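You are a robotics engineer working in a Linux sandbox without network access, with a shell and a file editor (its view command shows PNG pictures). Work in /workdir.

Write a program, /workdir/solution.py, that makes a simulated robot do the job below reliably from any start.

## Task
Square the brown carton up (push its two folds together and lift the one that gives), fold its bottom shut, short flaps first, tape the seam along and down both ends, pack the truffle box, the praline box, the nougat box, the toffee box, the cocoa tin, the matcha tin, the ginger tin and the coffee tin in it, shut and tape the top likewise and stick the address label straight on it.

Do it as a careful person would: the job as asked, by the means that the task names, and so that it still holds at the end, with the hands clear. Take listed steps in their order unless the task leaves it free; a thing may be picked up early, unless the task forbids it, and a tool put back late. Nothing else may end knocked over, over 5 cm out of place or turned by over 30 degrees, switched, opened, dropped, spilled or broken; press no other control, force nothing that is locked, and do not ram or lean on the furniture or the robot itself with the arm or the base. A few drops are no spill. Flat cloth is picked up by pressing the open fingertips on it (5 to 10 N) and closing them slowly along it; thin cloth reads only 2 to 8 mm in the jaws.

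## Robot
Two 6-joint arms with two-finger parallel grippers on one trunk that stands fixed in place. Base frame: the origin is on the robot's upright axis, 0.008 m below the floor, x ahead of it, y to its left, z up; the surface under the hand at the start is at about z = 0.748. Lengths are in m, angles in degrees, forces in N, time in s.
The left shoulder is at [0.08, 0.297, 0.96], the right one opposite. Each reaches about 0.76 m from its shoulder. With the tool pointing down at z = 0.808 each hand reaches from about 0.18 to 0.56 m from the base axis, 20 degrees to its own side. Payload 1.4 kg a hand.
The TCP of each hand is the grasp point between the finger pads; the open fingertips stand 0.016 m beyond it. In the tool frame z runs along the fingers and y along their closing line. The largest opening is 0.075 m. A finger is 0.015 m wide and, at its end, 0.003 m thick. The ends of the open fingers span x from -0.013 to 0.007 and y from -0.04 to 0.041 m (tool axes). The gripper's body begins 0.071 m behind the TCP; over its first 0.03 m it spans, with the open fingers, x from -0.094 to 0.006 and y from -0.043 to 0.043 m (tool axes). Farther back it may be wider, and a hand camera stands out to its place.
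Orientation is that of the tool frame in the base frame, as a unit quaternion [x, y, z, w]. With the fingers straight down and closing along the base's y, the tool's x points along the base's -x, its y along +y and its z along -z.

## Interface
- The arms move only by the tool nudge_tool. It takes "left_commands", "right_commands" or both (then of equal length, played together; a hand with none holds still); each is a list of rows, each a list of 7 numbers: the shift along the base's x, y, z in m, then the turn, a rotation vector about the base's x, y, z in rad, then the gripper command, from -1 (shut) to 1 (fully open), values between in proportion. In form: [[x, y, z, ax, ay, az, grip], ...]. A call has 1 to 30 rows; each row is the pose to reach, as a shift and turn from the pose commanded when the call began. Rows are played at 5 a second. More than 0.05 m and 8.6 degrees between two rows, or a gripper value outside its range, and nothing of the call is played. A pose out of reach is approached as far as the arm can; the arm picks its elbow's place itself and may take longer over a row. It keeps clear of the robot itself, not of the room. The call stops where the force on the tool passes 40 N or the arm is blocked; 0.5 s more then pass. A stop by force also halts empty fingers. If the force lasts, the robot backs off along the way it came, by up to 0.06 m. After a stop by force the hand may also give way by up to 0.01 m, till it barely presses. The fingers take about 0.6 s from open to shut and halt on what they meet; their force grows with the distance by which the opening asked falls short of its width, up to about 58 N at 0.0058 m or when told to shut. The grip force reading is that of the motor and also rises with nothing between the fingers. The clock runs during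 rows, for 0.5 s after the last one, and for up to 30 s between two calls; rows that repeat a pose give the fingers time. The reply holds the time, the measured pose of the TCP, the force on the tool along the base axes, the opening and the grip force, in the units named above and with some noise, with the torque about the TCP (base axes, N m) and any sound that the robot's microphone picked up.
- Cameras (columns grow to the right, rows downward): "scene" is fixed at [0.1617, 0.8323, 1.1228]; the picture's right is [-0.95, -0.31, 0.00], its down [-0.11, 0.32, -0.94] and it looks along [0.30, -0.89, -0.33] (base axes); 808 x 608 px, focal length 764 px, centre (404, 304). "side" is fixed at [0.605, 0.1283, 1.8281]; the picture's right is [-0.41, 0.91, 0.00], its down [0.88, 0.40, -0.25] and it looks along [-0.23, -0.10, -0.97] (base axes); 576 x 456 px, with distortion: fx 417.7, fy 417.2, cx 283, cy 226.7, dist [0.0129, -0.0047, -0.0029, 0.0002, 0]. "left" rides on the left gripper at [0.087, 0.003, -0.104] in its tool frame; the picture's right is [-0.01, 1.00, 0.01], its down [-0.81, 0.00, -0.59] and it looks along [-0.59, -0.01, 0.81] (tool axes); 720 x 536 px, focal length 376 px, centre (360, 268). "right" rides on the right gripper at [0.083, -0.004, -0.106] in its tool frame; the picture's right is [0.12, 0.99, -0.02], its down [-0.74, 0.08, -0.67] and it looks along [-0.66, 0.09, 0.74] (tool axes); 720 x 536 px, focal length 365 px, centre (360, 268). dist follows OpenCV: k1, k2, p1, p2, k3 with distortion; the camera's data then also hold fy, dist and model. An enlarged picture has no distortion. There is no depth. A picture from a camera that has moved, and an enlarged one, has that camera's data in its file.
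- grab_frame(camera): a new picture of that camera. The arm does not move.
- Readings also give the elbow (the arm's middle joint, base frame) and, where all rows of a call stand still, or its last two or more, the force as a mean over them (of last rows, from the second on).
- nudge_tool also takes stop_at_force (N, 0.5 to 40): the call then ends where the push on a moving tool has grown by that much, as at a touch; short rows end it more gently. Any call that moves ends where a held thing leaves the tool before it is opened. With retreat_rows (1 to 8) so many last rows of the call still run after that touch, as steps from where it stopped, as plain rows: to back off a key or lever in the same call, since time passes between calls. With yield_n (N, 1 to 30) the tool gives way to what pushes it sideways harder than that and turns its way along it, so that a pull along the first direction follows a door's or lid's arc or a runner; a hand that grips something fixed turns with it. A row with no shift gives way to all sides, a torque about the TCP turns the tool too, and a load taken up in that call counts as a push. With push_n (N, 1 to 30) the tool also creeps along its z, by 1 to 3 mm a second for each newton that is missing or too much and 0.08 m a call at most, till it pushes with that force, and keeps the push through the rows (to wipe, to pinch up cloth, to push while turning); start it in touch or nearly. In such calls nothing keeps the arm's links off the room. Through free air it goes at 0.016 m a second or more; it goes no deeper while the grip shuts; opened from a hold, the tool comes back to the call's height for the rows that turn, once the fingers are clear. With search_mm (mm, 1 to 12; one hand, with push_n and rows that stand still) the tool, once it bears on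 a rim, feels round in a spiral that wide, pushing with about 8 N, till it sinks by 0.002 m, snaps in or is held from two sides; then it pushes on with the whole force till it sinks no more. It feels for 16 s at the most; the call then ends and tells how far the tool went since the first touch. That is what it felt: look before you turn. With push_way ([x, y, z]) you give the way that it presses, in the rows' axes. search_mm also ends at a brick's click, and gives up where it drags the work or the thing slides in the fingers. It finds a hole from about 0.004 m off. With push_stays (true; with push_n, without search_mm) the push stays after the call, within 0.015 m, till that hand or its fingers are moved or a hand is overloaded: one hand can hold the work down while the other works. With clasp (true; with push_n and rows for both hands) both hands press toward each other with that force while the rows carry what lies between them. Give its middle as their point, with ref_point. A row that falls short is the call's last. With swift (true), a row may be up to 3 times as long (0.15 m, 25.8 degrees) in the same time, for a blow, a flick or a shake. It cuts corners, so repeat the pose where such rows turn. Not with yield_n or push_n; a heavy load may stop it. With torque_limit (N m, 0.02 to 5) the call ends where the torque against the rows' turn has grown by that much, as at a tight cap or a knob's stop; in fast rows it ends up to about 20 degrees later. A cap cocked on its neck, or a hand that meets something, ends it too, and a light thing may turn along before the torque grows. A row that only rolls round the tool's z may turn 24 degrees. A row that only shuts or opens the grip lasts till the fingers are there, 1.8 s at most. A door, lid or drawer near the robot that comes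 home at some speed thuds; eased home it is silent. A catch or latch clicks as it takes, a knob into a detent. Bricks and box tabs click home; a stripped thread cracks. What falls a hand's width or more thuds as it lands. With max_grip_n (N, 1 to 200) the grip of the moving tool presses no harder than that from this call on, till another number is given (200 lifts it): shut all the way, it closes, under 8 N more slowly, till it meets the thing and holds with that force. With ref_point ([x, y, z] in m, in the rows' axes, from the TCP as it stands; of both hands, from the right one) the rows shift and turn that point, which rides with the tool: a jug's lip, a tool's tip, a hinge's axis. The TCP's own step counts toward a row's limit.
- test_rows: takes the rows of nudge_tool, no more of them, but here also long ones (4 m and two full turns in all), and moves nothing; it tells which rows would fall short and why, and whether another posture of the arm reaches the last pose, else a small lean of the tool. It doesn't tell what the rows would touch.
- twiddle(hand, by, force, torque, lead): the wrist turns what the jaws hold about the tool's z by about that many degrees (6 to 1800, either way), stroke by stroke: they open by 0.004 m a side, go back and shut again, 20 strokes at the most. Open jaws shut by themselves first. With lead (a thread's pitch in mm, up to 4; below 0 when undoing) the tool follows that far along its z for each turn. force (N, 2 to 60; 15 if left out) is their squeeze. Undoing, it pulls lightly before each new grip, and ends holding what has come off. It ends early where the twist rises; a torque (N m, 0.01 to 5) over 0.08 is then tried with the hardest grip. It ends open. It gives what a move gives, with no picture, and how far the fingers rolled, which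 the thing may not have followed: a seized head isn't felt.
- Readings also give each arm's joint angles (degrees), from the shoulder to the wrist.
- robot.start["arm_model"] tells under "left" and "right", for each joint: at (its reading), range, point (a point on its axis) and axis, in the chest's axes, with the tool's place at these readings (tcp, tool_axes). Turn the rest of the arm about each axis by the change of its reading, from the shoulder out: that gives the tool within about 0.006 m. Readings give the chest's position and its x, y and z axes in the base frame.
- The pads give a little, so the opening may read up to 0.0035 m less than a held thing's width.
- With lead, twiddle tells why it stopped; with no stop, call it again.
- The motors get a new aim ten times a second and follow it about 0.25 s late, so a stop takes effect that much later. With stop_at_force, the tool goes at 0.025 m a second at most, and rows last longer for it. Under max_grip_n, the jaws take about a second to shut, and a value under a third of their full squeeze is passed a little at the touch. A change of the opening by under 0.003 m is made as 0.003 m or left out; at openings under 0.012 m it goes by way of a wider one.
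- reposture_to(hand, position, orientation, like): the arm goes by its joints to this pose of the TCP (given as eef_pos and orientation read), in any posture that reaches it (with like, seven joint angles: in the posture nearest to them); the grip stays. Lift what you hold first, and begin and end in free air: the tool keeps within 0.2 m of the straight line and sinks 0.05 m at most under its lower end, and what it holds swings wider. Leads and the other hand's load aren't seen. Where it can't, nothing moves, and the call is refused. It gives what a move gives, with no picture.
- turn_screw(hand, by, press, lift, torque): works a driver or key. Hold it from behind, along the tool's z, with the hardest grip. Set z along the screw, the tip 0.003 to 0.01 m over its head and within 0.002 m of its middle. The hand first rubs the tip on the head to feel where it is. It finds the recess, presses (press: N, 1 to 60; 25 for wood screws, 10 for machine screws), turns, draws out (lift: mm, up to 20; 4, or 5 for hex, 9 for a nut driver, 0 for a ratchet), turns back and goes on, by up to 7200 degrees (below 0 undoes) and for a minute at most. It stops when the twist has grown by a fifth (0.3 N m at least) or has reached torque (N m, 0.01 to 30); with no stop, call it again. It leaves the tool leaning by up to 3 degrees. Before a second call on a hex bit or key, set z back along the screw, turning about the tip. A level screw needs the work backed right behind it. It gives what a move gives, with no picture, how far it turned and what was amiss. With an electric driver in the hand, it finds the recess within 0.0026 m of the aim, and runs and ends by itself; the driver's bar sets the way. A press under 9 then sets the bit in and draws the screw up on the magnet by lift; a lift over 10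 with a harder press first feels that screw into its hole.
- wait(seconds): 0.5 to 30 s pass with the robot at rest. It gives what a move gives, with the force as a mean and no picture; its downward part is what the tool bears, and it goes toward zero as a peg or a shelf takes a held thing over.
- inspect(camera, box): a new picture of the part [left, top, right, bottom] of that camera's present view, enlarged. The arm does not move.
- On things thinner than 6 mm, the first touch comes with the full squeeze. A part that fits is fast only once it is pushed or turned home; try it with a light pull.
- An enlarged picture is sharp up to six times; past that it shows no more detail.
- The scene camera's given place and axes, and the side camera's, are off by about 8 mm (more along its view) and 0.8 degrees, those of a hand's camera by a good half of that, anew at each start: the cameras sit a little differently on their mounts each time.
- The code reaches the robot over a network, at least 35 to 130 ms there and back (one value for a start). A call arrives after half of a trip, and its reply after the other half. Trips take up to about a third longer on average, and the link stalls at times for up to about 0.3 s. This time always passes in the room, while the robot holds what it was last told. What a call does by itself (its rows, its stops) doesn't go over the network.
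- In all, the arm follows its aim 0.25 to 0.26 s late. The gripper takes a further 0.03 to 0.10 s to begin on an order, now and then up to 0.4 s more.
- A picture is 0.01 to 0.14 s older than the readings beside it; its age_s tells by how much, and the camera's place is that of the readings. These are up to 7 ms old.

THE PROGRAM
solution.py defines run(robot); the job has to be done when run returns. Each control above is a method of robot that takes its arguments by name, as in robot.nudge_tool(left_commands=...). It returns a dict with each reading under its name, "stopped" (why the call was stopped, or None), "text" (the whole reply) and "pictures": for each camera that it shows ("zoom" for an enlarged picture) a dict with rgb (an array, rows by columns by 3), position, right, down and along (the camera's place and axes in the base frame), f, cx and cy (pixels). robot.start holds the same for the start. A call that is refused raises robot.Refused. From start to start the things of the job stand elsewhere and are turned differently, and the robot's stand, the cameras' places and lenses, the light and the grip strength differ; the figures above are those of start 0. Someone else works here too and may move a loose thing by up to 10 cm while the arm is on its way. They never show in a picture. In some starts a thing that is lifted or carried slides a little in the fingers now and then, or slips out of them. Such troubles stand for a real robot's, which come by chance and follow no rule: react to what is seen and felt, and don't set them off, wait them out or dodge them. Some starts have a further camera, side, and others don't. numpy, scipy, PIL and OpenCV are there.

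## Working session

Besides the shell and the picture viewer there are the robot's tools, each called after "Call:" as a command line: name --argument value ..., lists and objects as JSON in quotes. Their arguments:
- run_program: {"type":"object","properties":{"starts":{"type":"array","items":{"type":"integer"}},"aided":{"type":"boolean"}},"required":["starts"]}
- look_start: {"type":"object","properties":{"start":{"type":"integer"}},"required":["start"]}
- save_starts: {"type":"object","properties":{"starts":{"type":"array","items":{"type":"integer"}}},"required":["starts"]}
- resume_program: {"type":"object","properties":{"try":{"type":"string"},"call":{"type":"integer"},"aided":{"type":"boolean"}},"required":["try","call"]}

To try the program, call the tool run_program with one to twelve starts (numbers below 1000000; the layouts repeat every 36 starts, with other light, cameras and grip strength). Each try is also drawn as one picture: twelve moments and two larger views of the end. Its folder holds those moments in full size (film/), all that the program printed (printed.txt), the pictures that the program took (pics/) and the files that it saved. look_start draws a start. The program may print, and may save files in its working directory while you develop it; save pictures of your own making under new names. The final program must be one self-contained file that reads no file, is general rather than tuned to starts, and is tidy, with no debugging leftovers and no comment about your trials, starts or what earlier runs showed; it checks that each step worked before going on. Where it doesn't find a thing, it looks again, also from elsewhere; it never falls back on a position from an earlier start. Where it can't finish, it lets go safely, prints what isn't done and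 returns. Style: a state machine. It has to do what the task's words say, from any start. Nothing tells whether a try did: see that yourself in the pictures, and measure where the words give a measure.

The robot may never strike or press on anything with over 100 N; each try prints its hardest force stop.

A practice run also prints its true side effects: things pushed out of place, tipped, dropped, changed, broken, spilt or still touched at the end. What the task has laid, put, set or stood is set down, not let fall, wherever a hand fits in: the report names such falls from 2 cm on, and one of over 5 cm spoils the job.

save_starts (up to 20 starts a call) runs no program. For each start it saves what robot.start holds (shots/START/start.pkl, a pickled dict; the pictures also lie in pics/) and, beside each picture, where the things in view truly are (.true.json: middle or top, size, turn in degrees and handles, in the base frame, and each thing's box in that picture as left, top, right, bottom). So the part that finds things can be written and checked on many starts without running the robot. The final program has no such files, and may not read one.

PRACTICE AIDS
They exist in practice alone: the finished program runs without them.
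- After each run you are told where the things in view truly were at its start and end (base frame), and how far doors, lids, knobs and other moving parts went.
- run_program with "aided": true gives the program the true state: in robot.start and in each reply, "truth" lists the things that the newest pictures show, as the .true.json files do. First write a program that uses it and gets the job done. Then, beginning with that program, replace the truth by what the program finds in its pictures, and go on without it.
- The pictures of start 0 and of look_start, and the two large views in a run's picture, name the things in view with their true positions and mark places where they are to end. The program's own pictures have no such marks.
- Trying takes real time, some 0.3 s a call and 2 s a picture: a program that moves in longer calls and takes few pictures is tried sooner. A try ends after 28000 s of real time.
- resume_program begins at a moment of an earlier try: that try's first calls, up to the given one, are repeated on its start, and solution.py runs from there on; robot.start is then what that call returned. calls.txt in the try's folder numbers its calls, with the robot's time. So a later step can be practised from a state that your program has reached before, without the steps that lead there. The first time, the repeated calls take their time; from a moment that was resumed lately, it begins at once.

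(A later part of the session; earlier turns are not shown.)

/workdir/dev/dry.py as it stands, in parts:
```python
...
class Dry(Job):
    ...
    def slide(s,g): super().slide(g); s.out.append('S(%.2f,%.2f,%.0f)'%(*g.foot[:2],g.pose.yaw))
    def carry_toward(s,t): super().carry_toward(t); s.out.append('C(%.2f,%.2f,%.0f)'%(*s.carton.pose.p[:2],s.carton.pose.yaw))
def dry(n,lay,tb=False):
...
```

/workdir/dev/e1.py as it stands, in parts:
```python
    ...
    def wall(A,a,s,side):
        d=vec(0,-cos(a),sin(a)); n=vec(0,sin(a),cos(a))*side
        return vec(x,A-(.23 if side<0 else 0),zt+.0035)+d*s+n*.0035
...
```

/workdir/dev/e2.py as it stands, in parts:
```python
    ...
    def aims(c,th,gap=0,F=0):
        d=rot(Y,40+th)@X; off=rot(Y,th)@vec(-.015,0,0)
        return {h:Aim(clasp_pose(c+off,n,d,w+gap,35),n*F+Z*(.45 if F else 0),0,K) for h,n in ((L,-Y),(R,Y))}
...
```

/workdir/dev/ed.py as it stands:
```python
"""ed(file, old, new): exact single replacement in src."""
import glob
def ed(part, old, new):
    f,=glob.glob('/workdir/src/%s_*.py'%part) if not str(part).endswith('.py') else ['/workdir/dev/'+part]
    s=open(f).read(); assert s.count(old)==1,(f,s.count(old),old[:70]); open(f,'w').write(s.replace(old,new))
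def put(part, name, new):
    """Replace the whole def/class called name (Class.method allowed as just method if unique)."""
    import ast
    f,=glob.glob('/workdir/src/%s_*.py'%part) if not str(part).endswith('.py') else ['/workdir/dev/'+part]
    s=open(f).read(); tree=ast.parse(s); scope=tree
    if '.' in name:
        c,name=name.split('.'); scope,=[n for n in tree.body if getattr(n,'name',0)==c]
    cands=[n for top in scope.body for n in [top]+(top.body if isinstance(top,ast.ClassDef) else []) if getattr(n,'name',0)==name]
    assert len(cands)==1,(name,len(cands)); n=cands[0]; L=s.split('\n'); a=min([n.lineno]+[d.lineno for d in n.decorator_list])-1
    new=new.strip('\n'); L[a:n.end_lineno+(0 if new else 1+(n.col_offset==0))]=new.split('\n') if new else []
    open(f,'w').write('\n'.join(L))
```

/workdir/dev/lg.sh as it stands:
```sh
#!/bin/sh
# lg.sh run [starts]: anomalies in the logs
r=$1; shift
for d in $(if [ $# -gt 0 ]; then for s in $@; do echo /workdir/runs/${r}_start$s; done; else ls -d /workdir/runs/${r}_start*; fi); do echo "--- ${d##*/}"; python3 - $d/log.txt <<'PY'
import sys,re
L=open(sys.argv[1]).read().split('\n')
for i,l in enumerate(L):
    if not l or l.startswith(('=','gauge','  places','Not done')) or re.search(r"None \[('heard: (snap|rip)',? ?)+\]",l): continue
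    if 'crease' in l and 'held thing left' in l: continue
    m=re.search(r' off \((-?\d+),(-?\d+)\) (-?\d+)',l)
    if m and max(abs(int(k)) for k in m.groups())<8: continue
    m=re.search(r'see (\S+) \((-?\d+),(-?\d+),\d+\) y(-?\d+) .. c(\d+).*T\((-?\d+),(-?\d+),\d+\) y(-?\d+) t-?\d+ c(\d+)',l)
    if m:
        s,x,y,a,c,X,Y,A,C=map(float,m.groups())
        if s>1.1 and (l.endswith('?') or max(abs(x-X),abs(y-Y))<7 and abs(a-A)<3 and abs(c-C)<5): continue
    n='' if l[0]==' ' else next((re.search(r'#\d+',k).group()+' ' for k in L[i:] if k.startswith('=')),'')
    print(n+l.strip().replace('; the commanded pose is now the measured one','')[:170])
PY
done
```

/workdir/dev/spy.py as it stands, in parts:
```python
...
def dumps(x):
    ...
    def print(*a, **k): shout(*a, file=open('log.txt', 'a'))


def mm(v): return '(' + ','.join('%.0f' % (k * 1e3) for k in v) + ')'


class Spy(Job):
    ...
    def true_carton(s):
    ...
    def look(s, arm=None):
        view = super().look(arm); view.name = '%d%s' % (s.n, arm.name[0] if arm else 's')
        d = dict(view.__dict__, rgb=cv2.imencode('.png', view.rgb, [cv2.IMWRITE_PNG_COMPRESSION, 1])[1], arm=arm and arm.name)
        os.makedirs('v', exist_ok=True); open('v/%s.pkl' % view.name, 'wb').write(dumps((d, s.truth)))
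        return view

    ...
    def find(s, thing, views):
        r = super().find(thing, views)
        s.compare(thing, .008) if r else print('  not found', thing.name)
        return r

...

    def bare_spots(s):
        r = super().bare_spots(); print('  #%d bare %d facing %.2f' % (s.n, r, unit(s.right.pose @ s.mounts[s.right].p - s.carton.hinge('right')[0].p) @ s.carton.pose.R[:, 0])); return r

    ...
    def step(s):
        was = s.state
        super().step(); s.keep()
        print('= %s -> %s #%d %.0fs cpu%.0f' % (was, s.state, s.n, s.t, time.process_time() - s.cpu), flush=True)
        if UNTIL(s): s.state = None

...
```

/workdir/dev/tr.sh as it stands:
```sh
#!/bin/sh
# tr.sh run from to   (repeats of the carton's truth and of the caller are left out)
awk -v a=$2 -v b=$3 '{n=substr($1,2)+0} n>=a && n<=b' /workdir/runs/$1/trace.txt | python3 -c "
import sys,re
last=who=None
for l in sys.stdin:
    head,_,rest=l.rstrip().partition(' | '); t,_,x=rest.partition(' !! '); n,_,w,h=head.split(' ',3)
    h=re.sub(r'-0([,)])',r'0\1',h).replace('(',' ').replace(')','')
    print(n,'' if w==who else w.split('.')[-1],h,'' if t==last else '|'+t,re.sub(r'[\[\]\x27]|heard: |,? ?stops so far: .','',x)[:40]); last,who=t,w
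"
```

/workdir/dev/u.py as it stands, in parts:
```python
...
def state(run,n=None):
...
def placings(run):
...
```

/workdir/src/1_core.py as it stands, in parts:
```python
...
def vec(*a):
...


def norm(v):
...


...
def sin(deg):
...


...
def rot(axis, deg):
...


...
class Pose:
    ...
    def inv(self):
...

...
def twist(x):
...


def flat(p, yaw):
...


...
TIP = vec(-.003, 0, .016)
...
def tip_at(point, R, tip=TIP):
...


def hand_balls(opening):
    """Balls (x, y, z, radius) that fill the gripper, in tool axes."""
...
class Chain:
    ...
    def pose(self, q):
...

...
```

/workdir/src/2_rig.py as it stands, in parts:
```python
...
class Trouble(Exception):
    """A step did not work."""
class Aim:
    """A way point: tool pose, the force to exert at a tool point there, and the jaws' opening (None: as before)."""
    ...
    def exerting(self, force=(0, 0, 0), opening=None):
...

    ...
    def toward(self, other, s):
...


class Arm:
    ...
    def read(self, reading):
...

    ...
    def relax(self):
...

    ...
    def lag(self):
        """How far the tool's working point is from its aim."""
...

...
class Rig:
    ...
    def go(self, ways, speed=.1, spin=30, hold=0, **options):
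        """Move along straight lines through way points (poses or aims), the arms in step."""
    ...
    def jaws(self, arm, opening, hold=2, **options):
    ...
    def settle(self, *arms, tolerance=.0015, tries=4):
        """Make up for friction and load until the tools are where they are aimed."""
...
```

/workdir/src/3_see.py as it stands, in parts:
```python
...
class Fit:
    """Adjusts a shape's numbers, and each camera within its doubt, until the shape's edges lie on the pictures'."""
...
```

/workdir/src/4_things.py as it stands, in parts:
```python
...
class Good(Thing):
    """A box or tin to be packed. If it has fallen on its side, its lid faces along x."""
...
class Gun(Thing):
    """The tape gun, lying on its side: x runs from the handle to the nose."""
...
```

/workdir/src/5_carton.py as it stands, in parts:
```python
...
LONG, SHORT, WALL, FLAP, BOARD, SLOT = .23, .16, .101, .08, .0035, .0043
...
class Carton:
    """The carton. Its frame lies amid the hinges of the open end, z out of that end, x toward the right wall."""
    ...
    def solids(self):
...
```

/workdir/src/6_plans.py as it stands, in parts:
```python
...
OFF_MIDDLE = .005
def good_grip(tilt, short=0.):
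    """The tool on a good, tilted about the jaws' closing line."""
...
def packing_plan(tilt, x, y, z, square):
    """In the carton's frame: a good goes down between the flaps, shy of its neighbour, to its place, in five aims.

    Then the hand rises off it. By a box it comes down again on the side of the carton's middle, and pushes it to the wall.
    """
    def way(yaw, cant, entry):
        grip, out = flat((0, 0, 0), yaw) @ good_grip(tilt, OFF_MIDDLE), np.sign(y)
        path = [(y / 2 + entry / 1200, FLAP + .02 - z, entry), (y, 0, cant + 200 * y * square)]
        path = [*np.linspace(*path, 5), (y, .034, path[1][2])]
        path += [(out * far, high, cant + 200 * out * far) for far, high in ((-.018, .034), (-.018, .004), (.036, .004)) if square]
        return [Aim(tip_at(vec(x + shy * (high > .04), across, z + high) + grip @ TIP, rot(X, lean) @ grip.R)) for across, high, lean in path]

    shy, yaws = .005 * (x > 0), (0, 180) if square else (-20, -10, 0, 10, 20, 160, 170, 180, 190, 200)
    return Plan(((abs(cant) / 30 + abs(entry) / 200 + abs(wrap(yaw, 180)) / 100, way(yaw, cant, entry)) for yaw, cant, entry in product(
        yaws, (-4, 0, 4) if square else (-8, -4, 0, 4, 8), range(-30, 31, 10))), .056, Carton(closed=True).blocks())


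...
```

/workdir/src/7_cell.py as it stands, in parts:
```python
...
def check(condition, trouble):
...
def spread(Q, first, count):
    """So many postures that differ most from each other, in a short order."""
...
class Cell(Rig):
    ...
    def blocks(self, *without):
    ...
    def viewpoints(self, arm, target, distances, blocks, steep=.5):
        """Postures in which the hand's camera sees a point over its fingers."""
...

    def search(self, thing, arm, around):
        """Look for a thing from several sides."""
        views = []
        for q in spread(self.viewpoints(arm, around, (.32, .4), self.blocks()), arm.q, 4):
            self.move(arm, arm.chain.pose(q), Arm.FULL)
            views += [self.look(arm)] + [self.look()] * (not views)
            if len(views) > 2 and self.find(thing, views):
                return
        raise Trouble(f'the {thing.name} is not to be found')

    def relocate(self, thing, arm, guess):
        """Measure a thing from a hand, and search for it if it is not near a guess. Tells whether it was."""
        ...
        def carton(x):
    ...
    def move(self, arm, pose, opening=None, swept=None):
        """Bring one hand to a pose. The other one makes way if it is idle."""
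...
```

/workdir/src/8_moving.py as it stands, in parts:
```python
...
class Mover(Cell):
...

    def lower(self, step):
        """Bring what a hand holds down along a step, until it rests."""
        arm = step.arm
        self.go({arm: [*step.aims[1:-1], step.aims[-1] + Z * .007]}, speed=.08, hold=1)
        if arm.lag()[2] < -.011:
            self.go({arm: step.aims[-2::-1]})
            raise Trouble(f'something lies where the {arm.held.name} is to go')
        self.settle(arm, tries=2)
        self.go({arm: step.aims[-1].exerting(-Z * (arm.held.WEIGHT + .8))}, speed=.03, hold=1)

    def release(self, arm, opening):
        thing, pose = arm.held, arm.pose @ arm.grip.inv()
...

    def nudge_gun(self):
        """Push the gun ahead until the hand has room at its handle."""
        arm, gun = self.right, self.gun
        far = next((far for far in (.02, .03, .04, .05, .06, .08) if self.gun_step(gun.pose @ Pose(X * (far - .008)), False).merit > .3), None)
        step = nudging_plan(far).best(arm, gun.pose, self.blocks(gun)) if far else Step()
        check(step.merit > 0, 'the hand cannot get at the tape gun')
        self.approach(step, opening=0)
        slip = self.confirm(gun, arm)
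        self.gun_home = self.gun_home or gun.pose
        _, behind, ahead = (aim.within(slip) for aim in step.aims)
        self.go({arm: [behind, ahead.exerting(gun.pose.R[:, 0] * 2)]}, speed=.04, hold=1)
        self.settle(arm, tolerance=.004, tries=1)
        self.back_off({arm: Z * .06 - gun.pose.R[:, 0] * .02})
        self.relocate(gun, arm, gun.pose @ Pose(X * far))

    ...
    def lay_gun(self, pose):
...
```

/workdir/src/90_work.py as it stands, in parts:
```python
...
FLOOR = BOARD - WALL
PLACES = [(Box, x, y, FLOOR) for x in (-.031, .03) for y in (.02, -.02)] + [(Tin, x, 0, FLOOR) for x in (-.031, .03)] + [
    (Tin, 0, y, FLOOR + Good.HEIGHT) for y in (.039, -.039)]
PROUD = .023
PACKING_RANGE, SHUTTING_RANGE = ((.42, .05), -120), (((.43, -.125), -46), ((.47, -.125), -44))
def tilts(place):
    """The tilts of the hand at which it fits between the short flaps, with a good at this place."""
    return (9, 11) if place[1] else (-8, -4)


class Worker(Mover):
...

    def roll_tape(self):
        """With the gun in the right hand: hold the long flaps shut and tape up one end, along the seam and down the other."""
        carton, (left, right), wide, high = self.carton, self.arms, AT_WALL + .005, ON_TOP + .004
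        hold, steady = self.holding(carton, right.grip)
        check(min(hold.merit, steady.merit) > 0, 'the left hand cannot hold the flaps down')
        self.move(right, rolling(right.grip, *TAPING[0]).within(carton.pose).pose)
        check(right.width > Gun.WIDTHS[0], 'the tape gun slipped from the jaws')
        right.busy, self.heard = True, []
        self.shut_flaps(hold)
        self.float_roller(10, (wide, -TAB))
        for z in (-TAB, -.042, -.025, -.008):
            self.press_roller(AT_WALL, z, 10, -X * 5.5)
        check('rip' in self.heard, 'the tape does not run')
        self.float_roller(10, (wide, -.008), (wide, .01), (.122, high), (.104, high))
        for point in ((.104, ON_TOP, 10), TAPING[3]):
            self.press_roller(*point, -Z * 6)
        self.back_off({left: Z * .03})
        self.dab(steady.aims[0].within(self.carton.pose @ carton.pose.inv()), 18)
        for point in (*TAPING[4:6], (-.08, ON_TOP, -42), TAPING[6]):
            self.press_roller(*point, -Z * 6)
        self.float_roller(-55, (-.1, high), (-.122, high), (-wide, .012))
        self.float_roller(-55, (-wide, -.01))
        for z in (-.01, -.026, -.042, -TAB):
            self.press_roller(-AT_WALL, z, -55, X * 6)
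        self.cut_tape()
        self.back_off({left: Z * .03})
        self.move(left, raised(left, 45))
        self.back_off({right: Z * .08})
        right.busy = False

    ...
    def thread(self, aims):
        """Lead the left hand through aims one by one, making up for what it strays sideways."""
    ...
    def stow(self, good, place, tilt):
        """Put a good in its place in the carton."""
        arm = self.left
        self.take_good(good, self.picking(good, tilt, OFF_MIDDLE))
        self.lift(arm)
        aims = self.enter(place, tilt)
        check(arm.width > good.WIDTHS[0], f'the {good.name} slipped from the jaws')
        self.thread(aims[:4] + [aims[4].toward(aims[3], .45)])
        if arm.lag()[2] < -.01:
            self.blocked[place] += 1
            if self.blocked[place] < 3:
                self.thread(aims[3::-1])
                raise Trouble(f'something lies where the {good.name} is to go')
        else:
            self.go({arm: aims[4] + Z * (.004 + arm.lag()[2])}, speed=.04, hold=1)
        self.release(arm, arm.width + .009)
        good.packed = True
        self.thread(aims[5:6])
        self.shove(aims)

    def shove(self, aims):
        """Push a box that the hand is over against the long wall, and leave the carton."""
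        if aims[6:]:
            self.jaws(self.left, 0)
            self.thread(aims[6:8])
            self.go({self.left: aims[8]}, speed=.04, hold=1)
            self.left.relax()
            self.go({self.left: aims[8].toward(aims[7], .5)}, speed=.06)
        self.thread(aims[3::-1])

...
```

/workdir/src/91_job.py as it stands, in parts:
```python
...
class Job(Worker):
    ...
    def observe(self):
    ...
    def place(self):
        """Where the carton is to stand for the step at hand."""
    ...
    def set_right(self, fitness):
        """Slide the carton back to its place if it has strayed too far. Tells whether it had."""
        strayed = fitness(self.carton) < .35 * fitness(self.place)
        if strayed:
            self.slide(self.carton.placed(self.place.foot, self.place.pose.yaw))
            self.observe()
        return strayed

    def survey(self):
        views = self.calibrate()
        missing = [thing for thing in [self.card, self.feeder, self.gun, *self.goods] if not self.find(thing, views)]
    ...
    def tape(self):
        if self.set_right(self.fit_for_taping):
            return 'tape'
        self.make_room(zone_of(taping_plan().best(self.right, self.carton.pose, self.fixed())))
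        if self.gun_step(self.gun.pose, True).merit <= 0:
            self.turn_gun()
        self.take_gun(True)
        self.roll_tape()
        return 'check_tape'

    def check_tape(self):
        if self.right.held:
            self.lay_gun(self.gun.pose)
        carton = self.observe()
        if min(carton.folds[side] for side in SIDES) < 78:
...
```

```bash
cd /workdir; dev/q <<'E'
from ed import *
put(8,'Mover.lower','''    def lower(self, step):
        """Bring what a hand holds down along a step, until it rests. A gun that has sagged in the jaws touches early."""
        arm = step.arm
        self.go({arm: [*step.aims[1:-1], step.aims[-1] + Z * .007]}, speed=.08, hold=1)
        if arm.lag()[2] > -.011:
            self.settle(arm, tries=2)
        elif arm.held is not self.gun:
            self.go({arm: step.aims[-2::-1]})
            raise Trouble(f'something lies where the {arm.held.name} is to go')
        self.go({arm: step.aims[-1].exerting(-Z * (arm.held.WEIGHT + .8))}, speed=.03, hold=1)
''')
ed(8,'''    def nudge_gun(self):''','''    def gun_slip(self):
        """How far the roller of the gun in the hand is seen to be from where it was gripped."""
        arm, view = self.right, self.look(self.right)
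        hand, roller = arm.pose, arm.grip.inv() @ Gun.ROLLER
        fit = max((Fit(lambda x: self.gun.solids(hand @ twist(x) @ arm.grip.inv()), (0, 0, 0, 0, sag, 0), (.003, .001, .003, .01, .12, .01),
                       [view], (40, 28, 18, 12, 8, 5, 4, 3)) for sag in (0, -.1, .1)), key=lambda fit: fit.share)
        return norm(twist(fit.x) @ roller - roller)

    def nudge_gun(self):''')
ed(90,'''        check(right.width > Gun.WIDTHS[0], 'the tape gun slipped from the jaws')
''','''        check(right.width > Gun.WIDTHS[0], 'the tape gun slipped from the jaws')
        check(self.gun_slip() < within, 'the tape gun slid in the jaws')
''')
ed(90,'def roll_tape(self):','def roll_tape(self, within):')
ed(91,'''        self.roll_tape()
        return 'check_tape'

    def check_tape(self):
        if self.right.held:
            self.lay_gun(self.gun.pose)
''','''        self.roll_tape(.01 + .002 * self.failures[self.stage])
        self.lay_gun(self.gun.pose)
        return 'check_tape'

    def check_tape(self):
''')
ed(91,'''        self.observe()
        return self.resume
''','''        self.observe()
        if self.right.held is self.gun:
            self.lay_gun(self.gun.pose)
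        return self.resume
''')
put(7,'Cell.search','''    def search(self, thing, arm, around):
        """Look for a thing from several sides, around a point and then on toward the carton."""
        views = []
        for target in np.linspace(around, self.carton.foot, 3, endpoint=False):
            for q in spread(self.viewpoints(arm, target, (.32, .4), self.blocks()), arm.q, 4):
                self.move(arm, arm.chain.pose(q), Arm.FULL)
                views += [self.look(arm)] + [self.look()] * (not views)
                if len(views) > 2 and self.find(thing, views):
                    return
        raise Trouble(f'the {thing.name} is not to be found')
''')
ed('dry.py','def carry_toward(s,t): super().carry_toward(t)','def gun_slip(s): return 0\n    def carry_toward(s,*t): super().carry_toward(*t)')
ed('spy.py','''    def bare_spots(s):''','''    def gun_slip(s):
        r = super().gun_slip(); open('slips.pkl', 'ab').write(dumps((s.n, s.right.pose, s.right.grip))); print('  #%d slip %.1f' % (s.n, r * 1e3)); return r

    def bare_spots(s):''')
E
grep -n "def twist" -A4 src/1_core.py; dev/tr.sh 090_start51 640 720 | cut -c1-140 | head -5; dev/lg.sh 090 51 | cut -c1-170 | head -40
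```

```text
101:def twist(x):
102-    return Pose(x[:3], expm(x[3:]))
103-
104-
105-def flat(p, yaw):
#640 travel l 495,417,72 e 3,-4,-2 F 5,2,-1 w64 |T(454,48,52) y-118 t90 c88 f-1/-0/1/0 
#641 settle l 491,422,71 e -1,1,-4 F 1,0,0 w64  
#642  l 491,421,72 e -1,0,-3 F 1,-1,-1 w64  
#644 draw_back l 493,420,70 e 1,-2,-2 F -4,-1,0 w75 r 282,-454,247 e 0,0,0 F 0,0,0 w75  
#645  l 497,419,228 e 8,-1,-4 F -6,-2,-3 w75  
--- 090_start51
#352 bare 0 facing 0.51
#356 praline box off (8,-4) -0
#431 matcha tin off (4,-8) 0
#440 matcha tin off (8,-5) 0
#495 see 1.08 (513,-98,83) y-75 LY c90 f-1/1/2/3 | T(529,-92,148) y-74 t180 c88 f1/-0/0/1?
#594 pack: something lies where the nougat box is to go
#643 pack: the truffle box has shifted
#806 see 1.04 (480,-119,53) y-46 UP c90 f1/-2/-0/0 | T(477,-119,52) y-46 t90 c88 f-1/-0/-1/0
#881 see 1.09 (482,-111,53) y-48 UP c90 f78/93/-1/0 | T(482,-113,52) y-48 t90 c88 f78/96/-1/0
!! 887 bend.travel out of reach ['left hand out of reach, approached as far as the arm can: row 21 (row 21: the arm would me']
!! 889 bend.settle out of reach ['left hand out of reach, approached as far as the arm can: row 1 (row 1: the arm would meet']
#892 CONF 0.89 (485,-113,54) y-48 UP c90 f78/93/-2/-1 | T(482,-113,52) y-48 t90 c88 f78/96/-2/0?
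#892 fold: the carton has shifted
#901 see 1.10 (481,-108,52) y-48 UP c90 f78/93/-1/-0 | T(482,-112,52) y-48 t90 c88 f78/96/-1/0
#911 CONF 0.90 (484,-113,54) y-48 UP c90 f78/93/-1/-1 | T(482,-112,52) y-48 t90 c88 f77/96/-2/0?
#911 fold: the carton has shifted
!! 912 step.draw_back out of reach ['right hand out of reach, approached as far as the arm can: row 1 (row 1: the arm would mee']
#921 see 1.08 (481,-108,52) y-48 UP c90 f78/93/-1/-0 | T(482,-112,52) y-48 t90 c88 f77/96/-2/0
!! 928 bend.travel out of reach ['left hand out of reach, approached as far as the arm can: row 22 (row 22: the arm would me']
!! 930 bend.settle out of reach ['left hand out of reach, approached as far as the arm can: row 1 (row 1: the arm would meet']
#933 CONF 0.89 (484,-113,54) y-48 UP c90 f78/93/-2/-0 | T(482,-112,52) y-48 t90 c88 f77/96/-2/0?
#933 fold: the carton has shifted
#942 see 1.09 (481,-108,52) y-48 UP c90 f78/93/-1/-0 | T(482,-112,52) y-48 t90 c88 f77/96/-1/0
#962 see 1.09 (492,-102,53) y-43 UP c90 f78/93/2/-2 | T(491,-104,52) y-42 t90 c88 f78/96/1/-1
#981 see 1.09 (492,-101,53) y-43 UP c90 f79/93/3/-2 | T(491,-104,52) y-42 t90 c88 f78/96/1/-1
#1000 see 1.09 (492,-101,53) y-43 UP c90 f79/93/2/-2 | T(492,-104,52) y-42 t90 c88 f78/96/1/-1
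#1019 see 1.10 (493,-101,53) y-42 UP c90 f79/93/2/-2 | T(492,-104,52) y-42 t90 c88 f78/96/1/-1
#1039 see 1.09 (493,-101,53) y-42 UP c90 f79/93/2/-1 | T(492,-104,52) y-42 t90 c88 f78/96/1/-1
#1057 see 1.09 (493,-101,53) y-42 UP c90 f80/93/2/-1 | T(492,-103,52) y-42 t90 c88 f78/96/1/-1
!! 1157 fold.bend stopped in row 3 (left hand): the force on the tool passed its limit at 51 N (the readings are from after the stop) ['stopped in row 3 (left hand): the 
#1294 fold: there is no headway
#1301 fold: there is no headway
```

```bash
cd /workdir; sed -n '/^def placings/,/^def [a-z]*[^s](/p' dev/u.py | head -30; sed -n '/^def packed/,+10p' dev/u.py; grep -l "pack -> stand" runs/*/log.txt | tr '\n' ' '
```

```text
def placings(run):
    import re
    d='/workdir/runs/%s_start%s/'%tuple(run.split('_')); T=truths(run); L=open(d+'trace.txt').read().split('\n'); S=[int(l.split()[0]) for l in open(d+'index.txt')]; out=[]
    for i,l in enumerate(L):
        if 'stow.release' in l:
            n=int(l.split()[0][1:]); j=state(run,min(k for k in S if k>n)); j0=state(run,max(k for k in S if k<n)); k=sum(g.packed for g in j0.goods)
            g=next((a for a,b in zip(j.goods,j0.goods) if a.packed and not b.packed),None)
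            if not g: continue
            j.truth=T[n-2][0]; m,yaw,*_=j.true_carton(); C=flat((*m[:2],j.table.z),yaw).inv(); tip=j.left.chain.pose(T[n-2][1][0][0])@TIP; c=lambda t:j.G@vec(*t[g.name]['centre'])
            out.append('%+.0f:tip%.0f cart%+.0f grip%+.0f =%.0f'%tuple(1e3*vec(PLACES[k][1],(j.carton.pose.inv()@tip)[0],(C@j.carton.pose.p)[0],(C@c(j.truth)-C@tip)[0],(C@c(T[n+1][0]))[0])))
    print(run,' | '.join(out[:6]))
def tape_checks(pat):
    import re
    for f in sorted(glob.glob('/workdir/runs/%s/log.txt'%pat)):
        run=f.split('/')[-2].replace('_start','_')
        for m in re.finditer(r'#(\d+) bare (\d+)',open(f).read()):
            n=int(m[1]); job=state(run,n); yield run,n,int(m[2]),job,[v for v in job.views if v.arm]+[view(run,'%dr'%n)]
def end_patch(job,views,side,px=1100):
    c=job.carton; y,z=np.meshgrid(np.arange(-.07,.07,1/px),np.arange(.005,-.07,-1/px)); P=c.pose@np.column_stack([np.full(y.size,side*(LONG/2+BOARD)),y.ravel(),z.ravel()])
    v=max(views,key=lambda v:unit(v.pose.p-P.mean(0))@c.pose.R[:,0]*side)
    return np.clip(v.colours(v.project(P).reshape(*y.shape,2))*170,0,255).astype(np.uint8)[:,:,::-1].copy()
def true_c(job,truth,guess):
    job.truth=truth; job.carton=guess; m,yaw,_,corner,f,_=job.true_carton(); return guess.changed(None,corner,**f).placed(vec(*m[:2],job.table.z),yaw,guess.lying)
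def packed(run,n):
    job=state(run,n); t=job.truth; m,yaw,*_=job.true_carton(); C=flat((*m[:2],job.table.z),yaw).inv()
    print(run,n,' '.join('%s%s%s%s'%(g.name[:3],mm(C@(job.G@vec(*t[g.name]['centre']))),'y%.0f'%wrap(t[g.name].get('yaw',0)-yaw,90)*g.square,'t%.0f'%t[g.name]['tilt']*(t[g.name].get('tilt',0)>2))+'?'*(n-t[g.name]['n']>8) for g in job.goods))
def placings(run):
    import re
    d='/workdir/runs/%s_start%s/'%tuple(run.split('_')); T=truths(run); L=open(d+'trace.txt').read().split('\n'); S=[int(l.split()[0]) for l in open(d+'index.txt')]; out=[]
    for i,l in enumerate(L):
        if 'stow.release' in l:
            n=int(l.split()[0][1:]); j=state(run,min(k for k in S if k>n)); j0=state(run,max(k for k in S if k<n)); k=sum(g.packed for g in j0.goods)
            g=next((a for a,b in zip(j.goods,j0.goods) if a.packed and not b.packed),None)
            if not g: continue
runs/073_start0/log.txt runs/076_start10/log.txt runs/076_start2/log.txt runs/076_start4/log.txt runs/083_start0/log.txt runs/083_start1/log.txt runs/083_start12/log.txt runs/083_start13/log.txt runs/083_start5/log.txt runs/083_start6/log.txt runs/083_start8/log.txt runs/090_start39/log.txt runs/090_start43/log.txt runs/090_start51/log.txt runs/090_start52/log.txt runs/090_start53/log.txt 
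```

```bash
cd /workdir; dev/q <<'E'
from u import *
for r in '083_0 083_1 083_12 083_13 083_5 083_6 083_8 090_39 090_43 090_51 090_52 090_53'.split():
    try: placings(r)
    except Exception as e: print(r,e)
import re
for r in '083_0 083_1 083_12 083_13 083_5 083_6 083_8 090_39 090_43 090_51 090_52 090_53'.split():
    n=int(re.search(r'pack -> stand #(\d+)',open('/workdir/runs/%s_start%s/log.txt'%tuple(r.split('_'))).read())[1])
    job=state(r,n); t=job.truth; m,yaw,*_=job.true_carton(); C=flat((*m[:2],job.table.z),yaw).inv()
    P=[(C@(job.G@vec(*t[g.name]['centre']))) for g in job.goods]
    print(r,' '.join(mm(p[:2]) for p in sorted(P,key=lambda p:(p[2]>.04,np.sign(p[0])*(p[2]<.04),p[1]))))
E
```

```text
083_0 -31:tip-30 cart+2 grip-1 =-27 | -31:tip-29 cart+1 grip-5 =-31 | +30:tip31 cart+3 grip+5 =38 | +30:tip30 cart-0 grip+2 =28 | -31:tip-29 cart+0 grip-3 =-29 | +30:tip31 cart-0 grip+5 =31
083_1 -31:tip-29 cart+2 grip-0 =-25 | -31:tip-29 cart+1 grip-1 =-26 | +30:tip30 cart+0 grip-1 =26 | +30:tip30 cart-0 grip-0 =28 | -31:tip-30 cart+1 grip-1 =-28 | +30:tip30 cart-0 grip-4 =24
083_12 -31:tip-29 cart+7 grip-4 =-24 | -31:tip-29 cart+3 grip-3 =-27 | +30:tip31 cart+6 grip+7 =42 | +30:tip29 cart-1 grip+7 =31 | -31:tip-29 cart+7 grip-5 =-21 | +30:tip30 cart+0 grip+6 =33
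083_13 -31:tip-30 cart-29 grip-4 =-60 | -31:tip-30 cart+1 grip-2 =-28 | +30:tip30 cart-1 grip+3 =30 | +30:tip30 cart-3 grip+1 =26 | -31:tip-30 cart+2 grip-7 =-29 | +30:tip30 cart+0 grip+4 =30
083_5 -31:tip-30 cart+1 grip-1 =-28 | -31:tip-30 cart+1 grip-3 =-28 | +30:tip30 cart+0 grip+5 =31 | +30:tip30 cart+0 grip+2 =30 | -31:tip-30 cart+1 grip-5 =-31 | +30:tip30 cart+0 grip+4 =31
083_6 -31:tip-29 cart+5 grip-4 =-27 | -31:tip-31 cart+2 grip-4 =-31 | +30:tip31 cart+4 grip+2 =35 | +30:tip29 cart-2 grip+2 =26 | -31:tip-29 cart+4 grip-5 =-28 | +30:tip30 cart-1 grip+4 =28
083_8 -31:tip-30 cart-0 grip-2 =-28 | -31:tip-30 cart-4 grip-2 =-36 | +30:tip30 cart-6 grip+5 =26 | +30:tip30 cart-5 grip+2 =24 | -31:tip-30 cart-4 grip-2 =-34 | +30:tip30 cart-4 grip+6 =28
090_39 -31:tip-27 cart+4 grip-3 =-24 | -31:tip-27 cart+4 grip+0 =-23 | +30:tip31 cart+5 grip+2 =30 | +30:tip29 cart+5 grip+4 =31 | -31:tip-27 cart+5 grip-4 =-25 | +30:tip30 cart+4 grip+2 =30
090_43 -31:tip-27 cart+1 grip-3 =-27 | -31:tip-27 cart+1 grip-3 =-23 | +30:tip31 cart+1 grip+8 =32 | +30:tip29 cart+1 grip+6 =32 | -31:tip-27 cart+1 grip-1 =-25 | +30:tip31 cart+1 grip+7 =30
090_51 -31:tip-27 cart+3 grip-6 =-27 | -31:tip-27 cart+3 grip-5 =-27 | +30:tip31 cart+3 grip+5 =33 | +30:tip29 cart+4 grip+6 =33 | -31:tip-27 cart+4 grip-9 =-29 | +30:tip29 cart+4 grip+8 =39
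090_52 -31:tip-27 cart+3 grip-2 =-25 | -31:tip-27 cart+3 grip-5 =-28 | +30:tip28 cart-7 grip+1 =23 | +30:tip29 cart-1 grip+1 =22 | -31:tip-27 cart-1 grip-4 =-29 | +30:tip29 cart-1 grip+2 =25
090_53 -31:tip-27 cart+0 grip-7 =-31 | -31:tip-27 cart+0 grip-2 =-28 | +30:tip29 cart-0 grip+3 =27 | +30:tip29 cart-0 grip+2 =25 | -31:tip-27 cart-0 grip-4 =-29 | +30:tip29 cart-0 grip+4 =29
083_0 (-30,-55) (-29,0) (-26,55) (25,-57) (31,1) (43,55) (-0,-41) (2,38)
083_1 (-26,-57) (-28,-0) (-25,57) (24,-57) (24,3) (26,57) (0,-39) (3,41)
083_12 (-26,-56) (-21,1) (-22,55) (28,-57) (33,3) (48,53) (-2,-42) (5,41)
083_13 (-26,-57) (-29,1) (-28,56) (23,-56) (30,3) (31,57) (-1,-40) (2,42)
083_5 (-30,-56) (-31,-0) (-27,57) (26,-57) (31,3) (31,55) (-1,-39) (1,42)
083_6 (-31,-57) (-27,-1) (-26,56) (25,-57) (28,1) (38,56) (-3,-41) (2,40)
083_8 (-35,-56) (-33,0) (-28,57) (24,-57) (28,-2) (27,57) (3,-39) (-2,38)
090_39 (-22,-56) (-25,-1) (-24,55) (28,-57) (30,-1) (27,56) (6,-42) (5,39)
090_43 (-22,-45) (-25,10) (-27,56) (29,-57) (30,3) (31,57) (2,-41) (2,41)
090_51 (-26,-57) (-29,-1) (-26,54) (30,-56) (38,1) (31,56) (3,-42) (4,40)
090_52 (-28,-57) (-29,-1) (-25,56) (21,-55) (25,-1) (27,55) (0,-40) (-2,39)
090_53 (-26,-56) (-28,1) (-29,56) (24,-57) (29,1) (27,56) (-0,-41) (2,40)
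```

```bash
cd /workdir; dev/tr.sh 090_start51 578 596; echo; dev/tr.sh 090_start52 560 600 | head -40
```

```text
#578 settle l 343,481,19 e 0,-1,0 F -1,0,2 w64 |T(455,48,52) y-119 t90 c88 f1/-0/1/0 
#579 jaws l 342,480,17 e -1,-1,-2 F 0,0,0 w45  
#580 back_off l 338,477,69 e -3,-3,-6 F 0,1,-2 w45  
#581 travel l 459,9,220 e 3,0,-4 F -6,4,-4 w45  
#582 settle l 456,8,223 e 0,-1,-1 F -3,2,-2 w45  
#586 thread l 456,8,224 e 0,0,0 F -2,2,-1 w45 |T(455,48,52) y-119 t90 c88 f1/-0/1/0? 
#587  l 457,6,172 e 0,-1,-3 F 2,-1,1 w45  
#588  l 458,6,128 e 1,-1,3 F 2,-2,1 w45  
#589  l 460,1,90 e 2,-7,14 F -3,3,3 w45 |T(455,48,52) y-119 t90 c88 f-1/-0/1/0? 
#590  l 471,-18,85 e 12,-27,36 F 0,0,10 w45 |T(456,48,52) y-118 t88 c88 f-6/-0/1/0? 
#591  l 451,22,74 e -7,15,-2 F 2,-1,0 w45 |T(454,48,52) y-118 t90 c88 f-6/-0/1/0? 
#592  l 453,18,120 e -5,11,-5 F 0,0,-1 w45 |T(454,48,52) y-118 t90 c88 f-1/-0/1/0? 
#593  l 454,13,167 e -3,5,-8 F 0,0,-1 w45  
#594  l 456,10,223 e -1,2,-1 F 7,-5,3 w45  
#595 draw_back l 457,8,221 e 2,-2,-3 F 1,-1,0 w45 r 283,-454,247 e 0,0,0 F -1,1,0 w75  
#596  l 457,8,239 e 1,-2,-3 F -5,4,-4 w45  

#560 settle l 299,570,75 e 0,1,0 F 0,-1,0 w64 |T(403,37,52) y-113 t90 c88 f-1/0/1/-2 
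#562 grasp l 302,573,21 e 0,1,2 F 1,0,0 w64 |T(403,37,52) y-113 t90 c88 f-1/0/1/-2? 
#563 jaws l 301,571,19 e -1,-1,-1 F 0,0,1 w46  
#564 back_off l 298,568,69 e -3,-3,-6 F -1,0,-2 w46  
#565 travel l 401,8,225 e 3,2,0 F -6,4,-4 w46 |T(403,37,52) y-113 t90 c88 f-1/0/1/-2 
#566 settle l 399,7,224 e 1,0,0 F 0,0,1 w46  
#570 thread l 399,7,224 e 0,1,0 F -2,2,-2 w46  
#571  l 399,4,178 e 2,-2,3 F -1,0,0 w46  
#572  l 395,6,129 e 0,-1,3 F 0,-2,0 w46  
#573  l 392,6,80 e -2,-2,4 F 0,1,1 w46  
#574  l 393,10,53 e 0,-1,4 F 0,0,0 w46  
#575 stow l 394,13,30 e 0,-1,3 F 0,-1,0 w46  
#576 release l 394,12,29 e 1,-2,2 F 1,-2,1 w55  
#577 thread l 393,15,56 e -1,2,-5 F 0,-1,-2 w55  
#578 thread l 394,10,72 e 1,2,-4 F 0,0,-1 w55  
#579  l 395,8,121 e -1,1,-5 F 1,0,-1 w55  
#580  l 397,7,170 e 0,0,-5 F -1,2,0 w55  
#581  l 400,5,220 e 1,-1,-5 F 0,0,-1 w55  
#582 travel l 393,453,77 e 4,-1,2 F -5,-3,1 w64  
#583 settle l 389,455,75 e 1,1,1 F -1,0,1 w64  
#585 grasp l 383,452,21 e 0,1,2 F 0,0,1 w64 |T(403,37,52) y-113 t90 c88 f-1/0/1/-2? 
#586 jaws l 381,451,18 e -2,0,-1 F 0,0,0 w46  
#587 back_off l 382,452,69 e -2,-1,-6 F -2,-2,-2 w46  
#588 travel l 435,33,225 e 2,1,0 F -1,1,-2 w46  
#589 settle l 433,32,225 e 0,0,0 F -2,1,-1 w46  
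#593 thread l 433,32,225 e 1,0,0 F -2,2,-2 w46  
#594  l 435,30,187 e 0,-2,3 F 0,1,0 w46  
#595  l 436,30,148 e -1,0,4 F -1,0,0 w46  
#596  l 440,27,107 e 0,-3,4 F -5,5,0 w46  
#597  l 443,28,86 e 2,-1,4 F 0,0,0 w46  
#598 stow l 443,28,68 e 0,0,5 F 1,-1,0 w46  
#599 release l 442,29,65 e -1,1,2 F -1,1,0 w55  
#600 thread l 441,30,93 e -2,2,-4 F 0,0,-1 w55  
```

```bash
cd /workdir; grep -n "def hand_balls" -B2 -A16 src/1_core.py; dev/q <<'E'
from u import *
H=hand_balls(.056)[8:]; B=Carton(closed=True).blocks()
print([ (mm(b.pose.p),mm(b.half if hasattr(b,'half') else b.size)) for b in B])
for x in (0,.023,.029,.036):
  for tilt in (range(-10,1,2) if x==0 else range(4,18,2)):
    grip=good_grip(tilt,OFF_MIDDLE); r=[]
    for high in (.05,.0):
        c=(grip+vec(x,0,FLOOR+high+(x==0)*.0365))@H[:,:3]; low=c[:,2]-H[:,3]*.5<FLAP
        r+=[.115-(c[low,0]+H[low,3]).max(), (c[low,0]-H[low,3]).min()+.115]
    print(x,tilt,mm(r))
E
```

```text
117-
118-
119:def hand_balls(opening):
120-    """Balls (x, y, z, radius) that fill the gripper, in tool axes."""
121-    balls = []
122-    for z, xs, out, r in ((.011, (-.008, .002), .002, .005), (0, (-.009, .001), .003, .007),
123-                          (-.018, (-.022, -.002), .005, .010), (-.038, (-.048, -.026, -.005), .008, .013),
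124-                          (-.058, (-.082, -.055, -.03, -.007), .011, .014)):
125-        balls += [(x, s * (opening / 2 + out), z, r) for x in xs for s in (1, -1)]
126-    balls += [(x, y, -.086, .023) for x in (-.075, -.044, -.013) for y in (-.024, .024)]
127-    balls += [(-.044, 0, -.125, .04), (-.044, 0, -.166, .042), (.095, 0, -.118, .019)]
128-    balls += [(x, 0, -.125, .009) for x in (.01, .03, .05, .07)]
129-    return np.array(balls)
130-
131-
132-class Chain:
133-    """One arm: base yaw, three pitch joints, wrist yaw and roll."""
134-    USED = [0, 1, 3, 4, 5, 6]
135-    LEVEL = np.radians([0, 0, 90, 0, 90, 0])
[('(117,0,-56)', '(2,80,52)'), ('(117,0,36)', '(2,80,40)'), ('(-117,0,-56)', '(2,80,52)'), ('(-117,0,36)', '(2,80,40)'), ('(-0,-82,-52)', '(2,115,52)'), ('(-0,-82,40)', '(2,115,40)'), ('(0,82,-52)', '(2,115,52)'), ('(0,82,40)', '(2,115,40)')]
0 -10 (17,103,10,103)
0 -8 (19,102,13,102)
0 -6 (21,102,16,102)
0 -4 (23,101,19,101)
0 -2 (25,100,22,100)
0 0 (27,99,25,97)
0.023 4 (9,114,9,8)
0.023 6 (11,110,11,4)
0.023 8 (14,107,14,-0)
0.023 10 (16,-4,16,-4)
0.023 12 (19,-8,19,-8)
0.023 14 (22,-11,22,-11)
0.023 16 (25,-14,25,-14)
0.029 4 (3,120,3,14)
0.029 6 (5,116,5,10)
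0.029 8 (8,113,8,6)
0.029 10 (10,2,10,2)
0.029 12 (13,-2,13,-2)
0.029 14 (16,-5,16,-5)
0.029 16 (19,-8,19,-8)
0.036 4 (-4,127,-4,21)
0.036 6 (-2,123,-2,17)
0.036 8 (1,120,1,13)
0.036 10 (3,9,3,9)
0.036 12 (6,5,6,5)
0.036 14 (9,2,9,2)
0.036 16 (12,-1,12,-1)
```

```bash
cd /workdir; dev/q <<'E'
from ed import *
ed(6,'''    """In the carton's frame: a good goes down between the flaps, shy of its neighbour, to its place, in five aims.

    Then the hand rises off it. By a box it comes down again on the side of the carton's middle, and pushes it to the wall.
    """
    def way(yaw, cant, entry):
        grip, out = flat((0, 0, 0), yaw) @ good_grip(tilt, OFF_MIDDLE), np.sign(y)
        path = [(y / 2 + entry / 1200, FLAP + .02 - z, entry), (y, 0, cant + 200 * y * square)]
        path = [*np.linspace(*path, 5), (y, .034, path[1][2])]
        path += [(out * far, high, cant + 200 * out * far) for far, high in ((-.018, .034), (-.018, .004), (.036, .004)) if square]
        return [Aim(tip_at(vec(x + shy * (high > .04), across, z + high) + grip @ TIP, rot(X, lean) @ grip.R)) for across, high, lean in path]

    shy, yaws = .005 * (x > 0), (0, 180) if square else (-20, -10, 0, 10, 20, 160, 170, 180, 190, 200)
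''','''    """In the carton's frame: a good goes down between the flaps in five aims, swung clear of its neighbour, then to its place.

    Then the hand rises off it. By a box it comes down again on the side of the carton's middle, and pushes it to the wall.
    """
    def way(yaw, cant, entry):
        def aim(across, high, lean, swing=0):
            return Aim(tip_at(vec(x + .1 * sin(swing), across, z + high) + grip @ TIP, rot(Y, -swing) @ rot(X, lean) @ grip.R))

        grip, out = flat((0, 0, 0), yaw) @ good_grip(tilt, OFF_MIDDLE), np.sign(y)
        first, last = vec(y / 2 + entry / 1200, FLAP + .02 - z, entry), vec(y, 0, cant + 200 * y * square)
        push = [aim(out * far, high, cant + 200 * out * far) for far, high in ((-.018, .034), (-.018, .004), (.036, .004)) if square]
        down = [aim(*(last + (first - last) * share), 5 * (x > 0)) for share in (1, .75, .5, .25, .11)]
        return [*down, aim(*last), aim(y, .034, last[2]), *push]

    yaws = (0, 180) if square else (-20, -10, 0, 10, 20, 160, 170, 180, 190, 200)
''')
ed(90,'''PLACES = [(Box, x, y, FLOOR) for x in (-.031, .03) for y in (.02, -.02)] + [(Tin, x, 0, FLOOR) for x in (-.031, .03)] + [
    (Tin, 0, y, FLOOR + Good.HEIGHT) for y in (.039, -.039)]
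''','''COLUMNS = (-.031, .025)
PLACES = [(Box, x, y, FLOOR) for x in COLUMNS for y in (.02, -.02)] + [(Tin, x, 0, FLOOR) for x in COLUMNS] + [
    (Tin, 0, y, FLOOR + Good.HEIGHT) for y in (.039, -.039)]
''')
ed(90,"    return (9, 11) if place[1] else (-8, -4)","    return (9, 11) if place[1] < 0 else (5, 7) if place[1] else (-8, -4)")
ed(90,"self.thread(aims[:4] + [aims[4].toward(aims[3], .45)])","self.thread(aims[:5])")
ed(90,"self.go({arm: aims[4] + Z * (.004 + arm.lag()[2])}, speed=.04, hold=1)","self.go({arm: aims[5] + Z * (.004 + arm.lag()[2])}, speed=.04, hold=2)")
ed(90,"self.thread(aims[5:6])","self.thread(aims[6:7])")
ed(90,'''        if aims[6:]:
            self.jaws(self.left, 0)
            self.thread(aims[6:8])
            self.go({self.left: aims[8]}, speed=.04, hold=1)
            self.left.relax()
            self.go({self.left: aims[8].toward(aims[7], .5)}, speed=.06)
''','''        if aims[7:]:
            above, beside, pushed = aims[7:]
            self.jaws(self.left, 0)
            self.thread([above, beside])
            self.go({self.left: pushed}, speed=.04, hold=1)
            self.left.relax()
            self.go({self.left: pushed.toward(beside, .5)}, speed=.06)
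''')
E
dev/tr.sh 090_start51 858 895 | cut -c1-150; dev/tr.sh 090_start51 943 962 | cut -c1-150
```

```text
#858 crease r 523,-214,68 e -7,3,-2 F 3,0,2 w36 |T(483,-110,52) y-46 t90 c88 f132/69/-1/0? 
#859  r 523,-214,68 e -7,3,-2 F 3,0,3 w36  
#860  r 522,-210,141 e -2,1,-9 F -2,-1,0 w75 |T(483,-110,52) y-46 t90 c88 f78/69/-1/0? 
#861 travel l 386,85,256 e 3,-4,-6 F 2,-1,1 w75 r 321,-196,298 e 3,1,0 F 4,0,3 w75 |T(483,-110,52) y-46 t90 c88 f78/69/-1/0 
#865 travel r 384,-61,152 e 0,-1,2 F -6,-4,-1 w75 l 288,451,241 e 3,-4,-7 F 0,-1,-1 w75  
#866 settle r 384,-60,149 e 0,0,0 F -2,-2,0 w75  
#870 crease r 385,-60,71 e 2,0,1 F 0,0,4 w75 |T(483,-110,52) y-46 t90 c88 f78/119/-1/0 
#871  r 386,-60,70 e 8,-7,0 F 3,-1,1 w50 |T(478,-107,52) y-48 t90 c88 f78/121/-1/0 
#872  r 381,-56,69 e 4,-2,0 F 1,-1,1 w28 |T(479,-109,52) y-48 t90 c88 f78/139/-1/0 
#875  r 379,-54,69 e 2,0,0 F -1,-1,0 w11 |T(482,-113,52) y-48 t90 c88 f78/165/-1/0  stopped in row 1 (right hand): the held
#876  r 379,-54,69 e 2,0,0 F -1,-1,0 w11  
#877  r 383,-61,142 e 0,0,-7 F -2,-2,-1 w75 |T(482,-113,52) y-48 t90 c88 f78/96/-1/0 
#878 travel l 387,88,256 e 3,-2,-6 F 0,0,0 w75 r 322,-196,297 e 3,0,0 F 2,0,2 w75  
#882 travel r 572,-136,144 e -3,1,1 F -9,1,0 w0  
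#883 settle r 576,-138,143 e 2,-1,0 F -3,1,1 w0  
#884 keep_down r 568,-134,127 e 9,-4,28 F 6,-4,10 w0  
#885 settle r 568,-135,127 e 9,-5,28 F 5,-4,15 w0 |T(482,-113,52) y-48 t90 c88 f78/96/-2/0? 
#886  r 565,-134,124 e 7,-4,25 F 3,-6,19 w0  
#887 travel l 424,-161,194 e 0,0,0 F 4,-5,2 w0  out of reach left hand out of reach, app
#889 settle l 424,-160,194 e 0,0,0 F 1,1,0 w0  out of reach left hand out of reach, app
#894 draw_back l 425,-160,194 e 0,0,0 F 0,0,0 w20 r 573,-134,134 e -1,0,6 F -3,0,1 w20 |T(482,-113,52) y-48 t90 c88 f78/96/-1/0? 
#895  l 419,-152,263 e 1,1,2 F -3,5,-2 w20  
#943 travel r 417,-165,198 e -1,-2,1 F -2,-1,-1 w0 |T(482,-112,52) y-48 t90 c88 f77/96/-1/0 
#944 settle r 418,-162,196 e 0,1,0 F -2,-2,-1 w0  
#948 bend r 420,-161,182 e 1,2,-1 F 1,2,3 w0 |T(482,-112,52) y-48 t90 c88 f77/96/-1/0? 
#949  r 421,-158,181 e -5,-1,-2 F -2,-1,12 w0 |T(482,-112,52) y-48 t90 c88 f77/96/1/0? 
#950  r 421,-159,181 e -11,-8,-1 F -4,-1,12 w0  
#951  r 422,-156,180 e -19,-12,2 F -7,-4,13 w0  
#952  r 443,-147,179 e -6,-10,6 F -7,-4,12 w0 |T(491,-104,52) y-42 t90 c88 f78/96/2/0? 
#953  r 484,-98,130 e 29,33,-35 F 7,4,1 w0 |T(491,-104,52) y-42 t90 c88 f78/96/1/-1? 
#954  r 464,-121,157 e 4,5,2 F 0,1,-1 w0  
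#955  r 465,-124,142 e 2,0,9 F 0,1,1 w0  
#956  r 463,-125,121 e 0,-1,2 F 0,-1,1 w0  
#957  r 463,-125,106 e 0,-1,0 F 1,1,1 w0  
#958  r 462,-124,194 e -1,0,-3 F -4,-4,-2 w0  
#959 travel l 382,90,260 e 1,0,-2 F 2,-1,0 w75 r 318,-196,297 e 0,0,0 F 3,0,3 w75 |T(491,-104,52) y-42 t90 c88 f78/96/1/-1 
```

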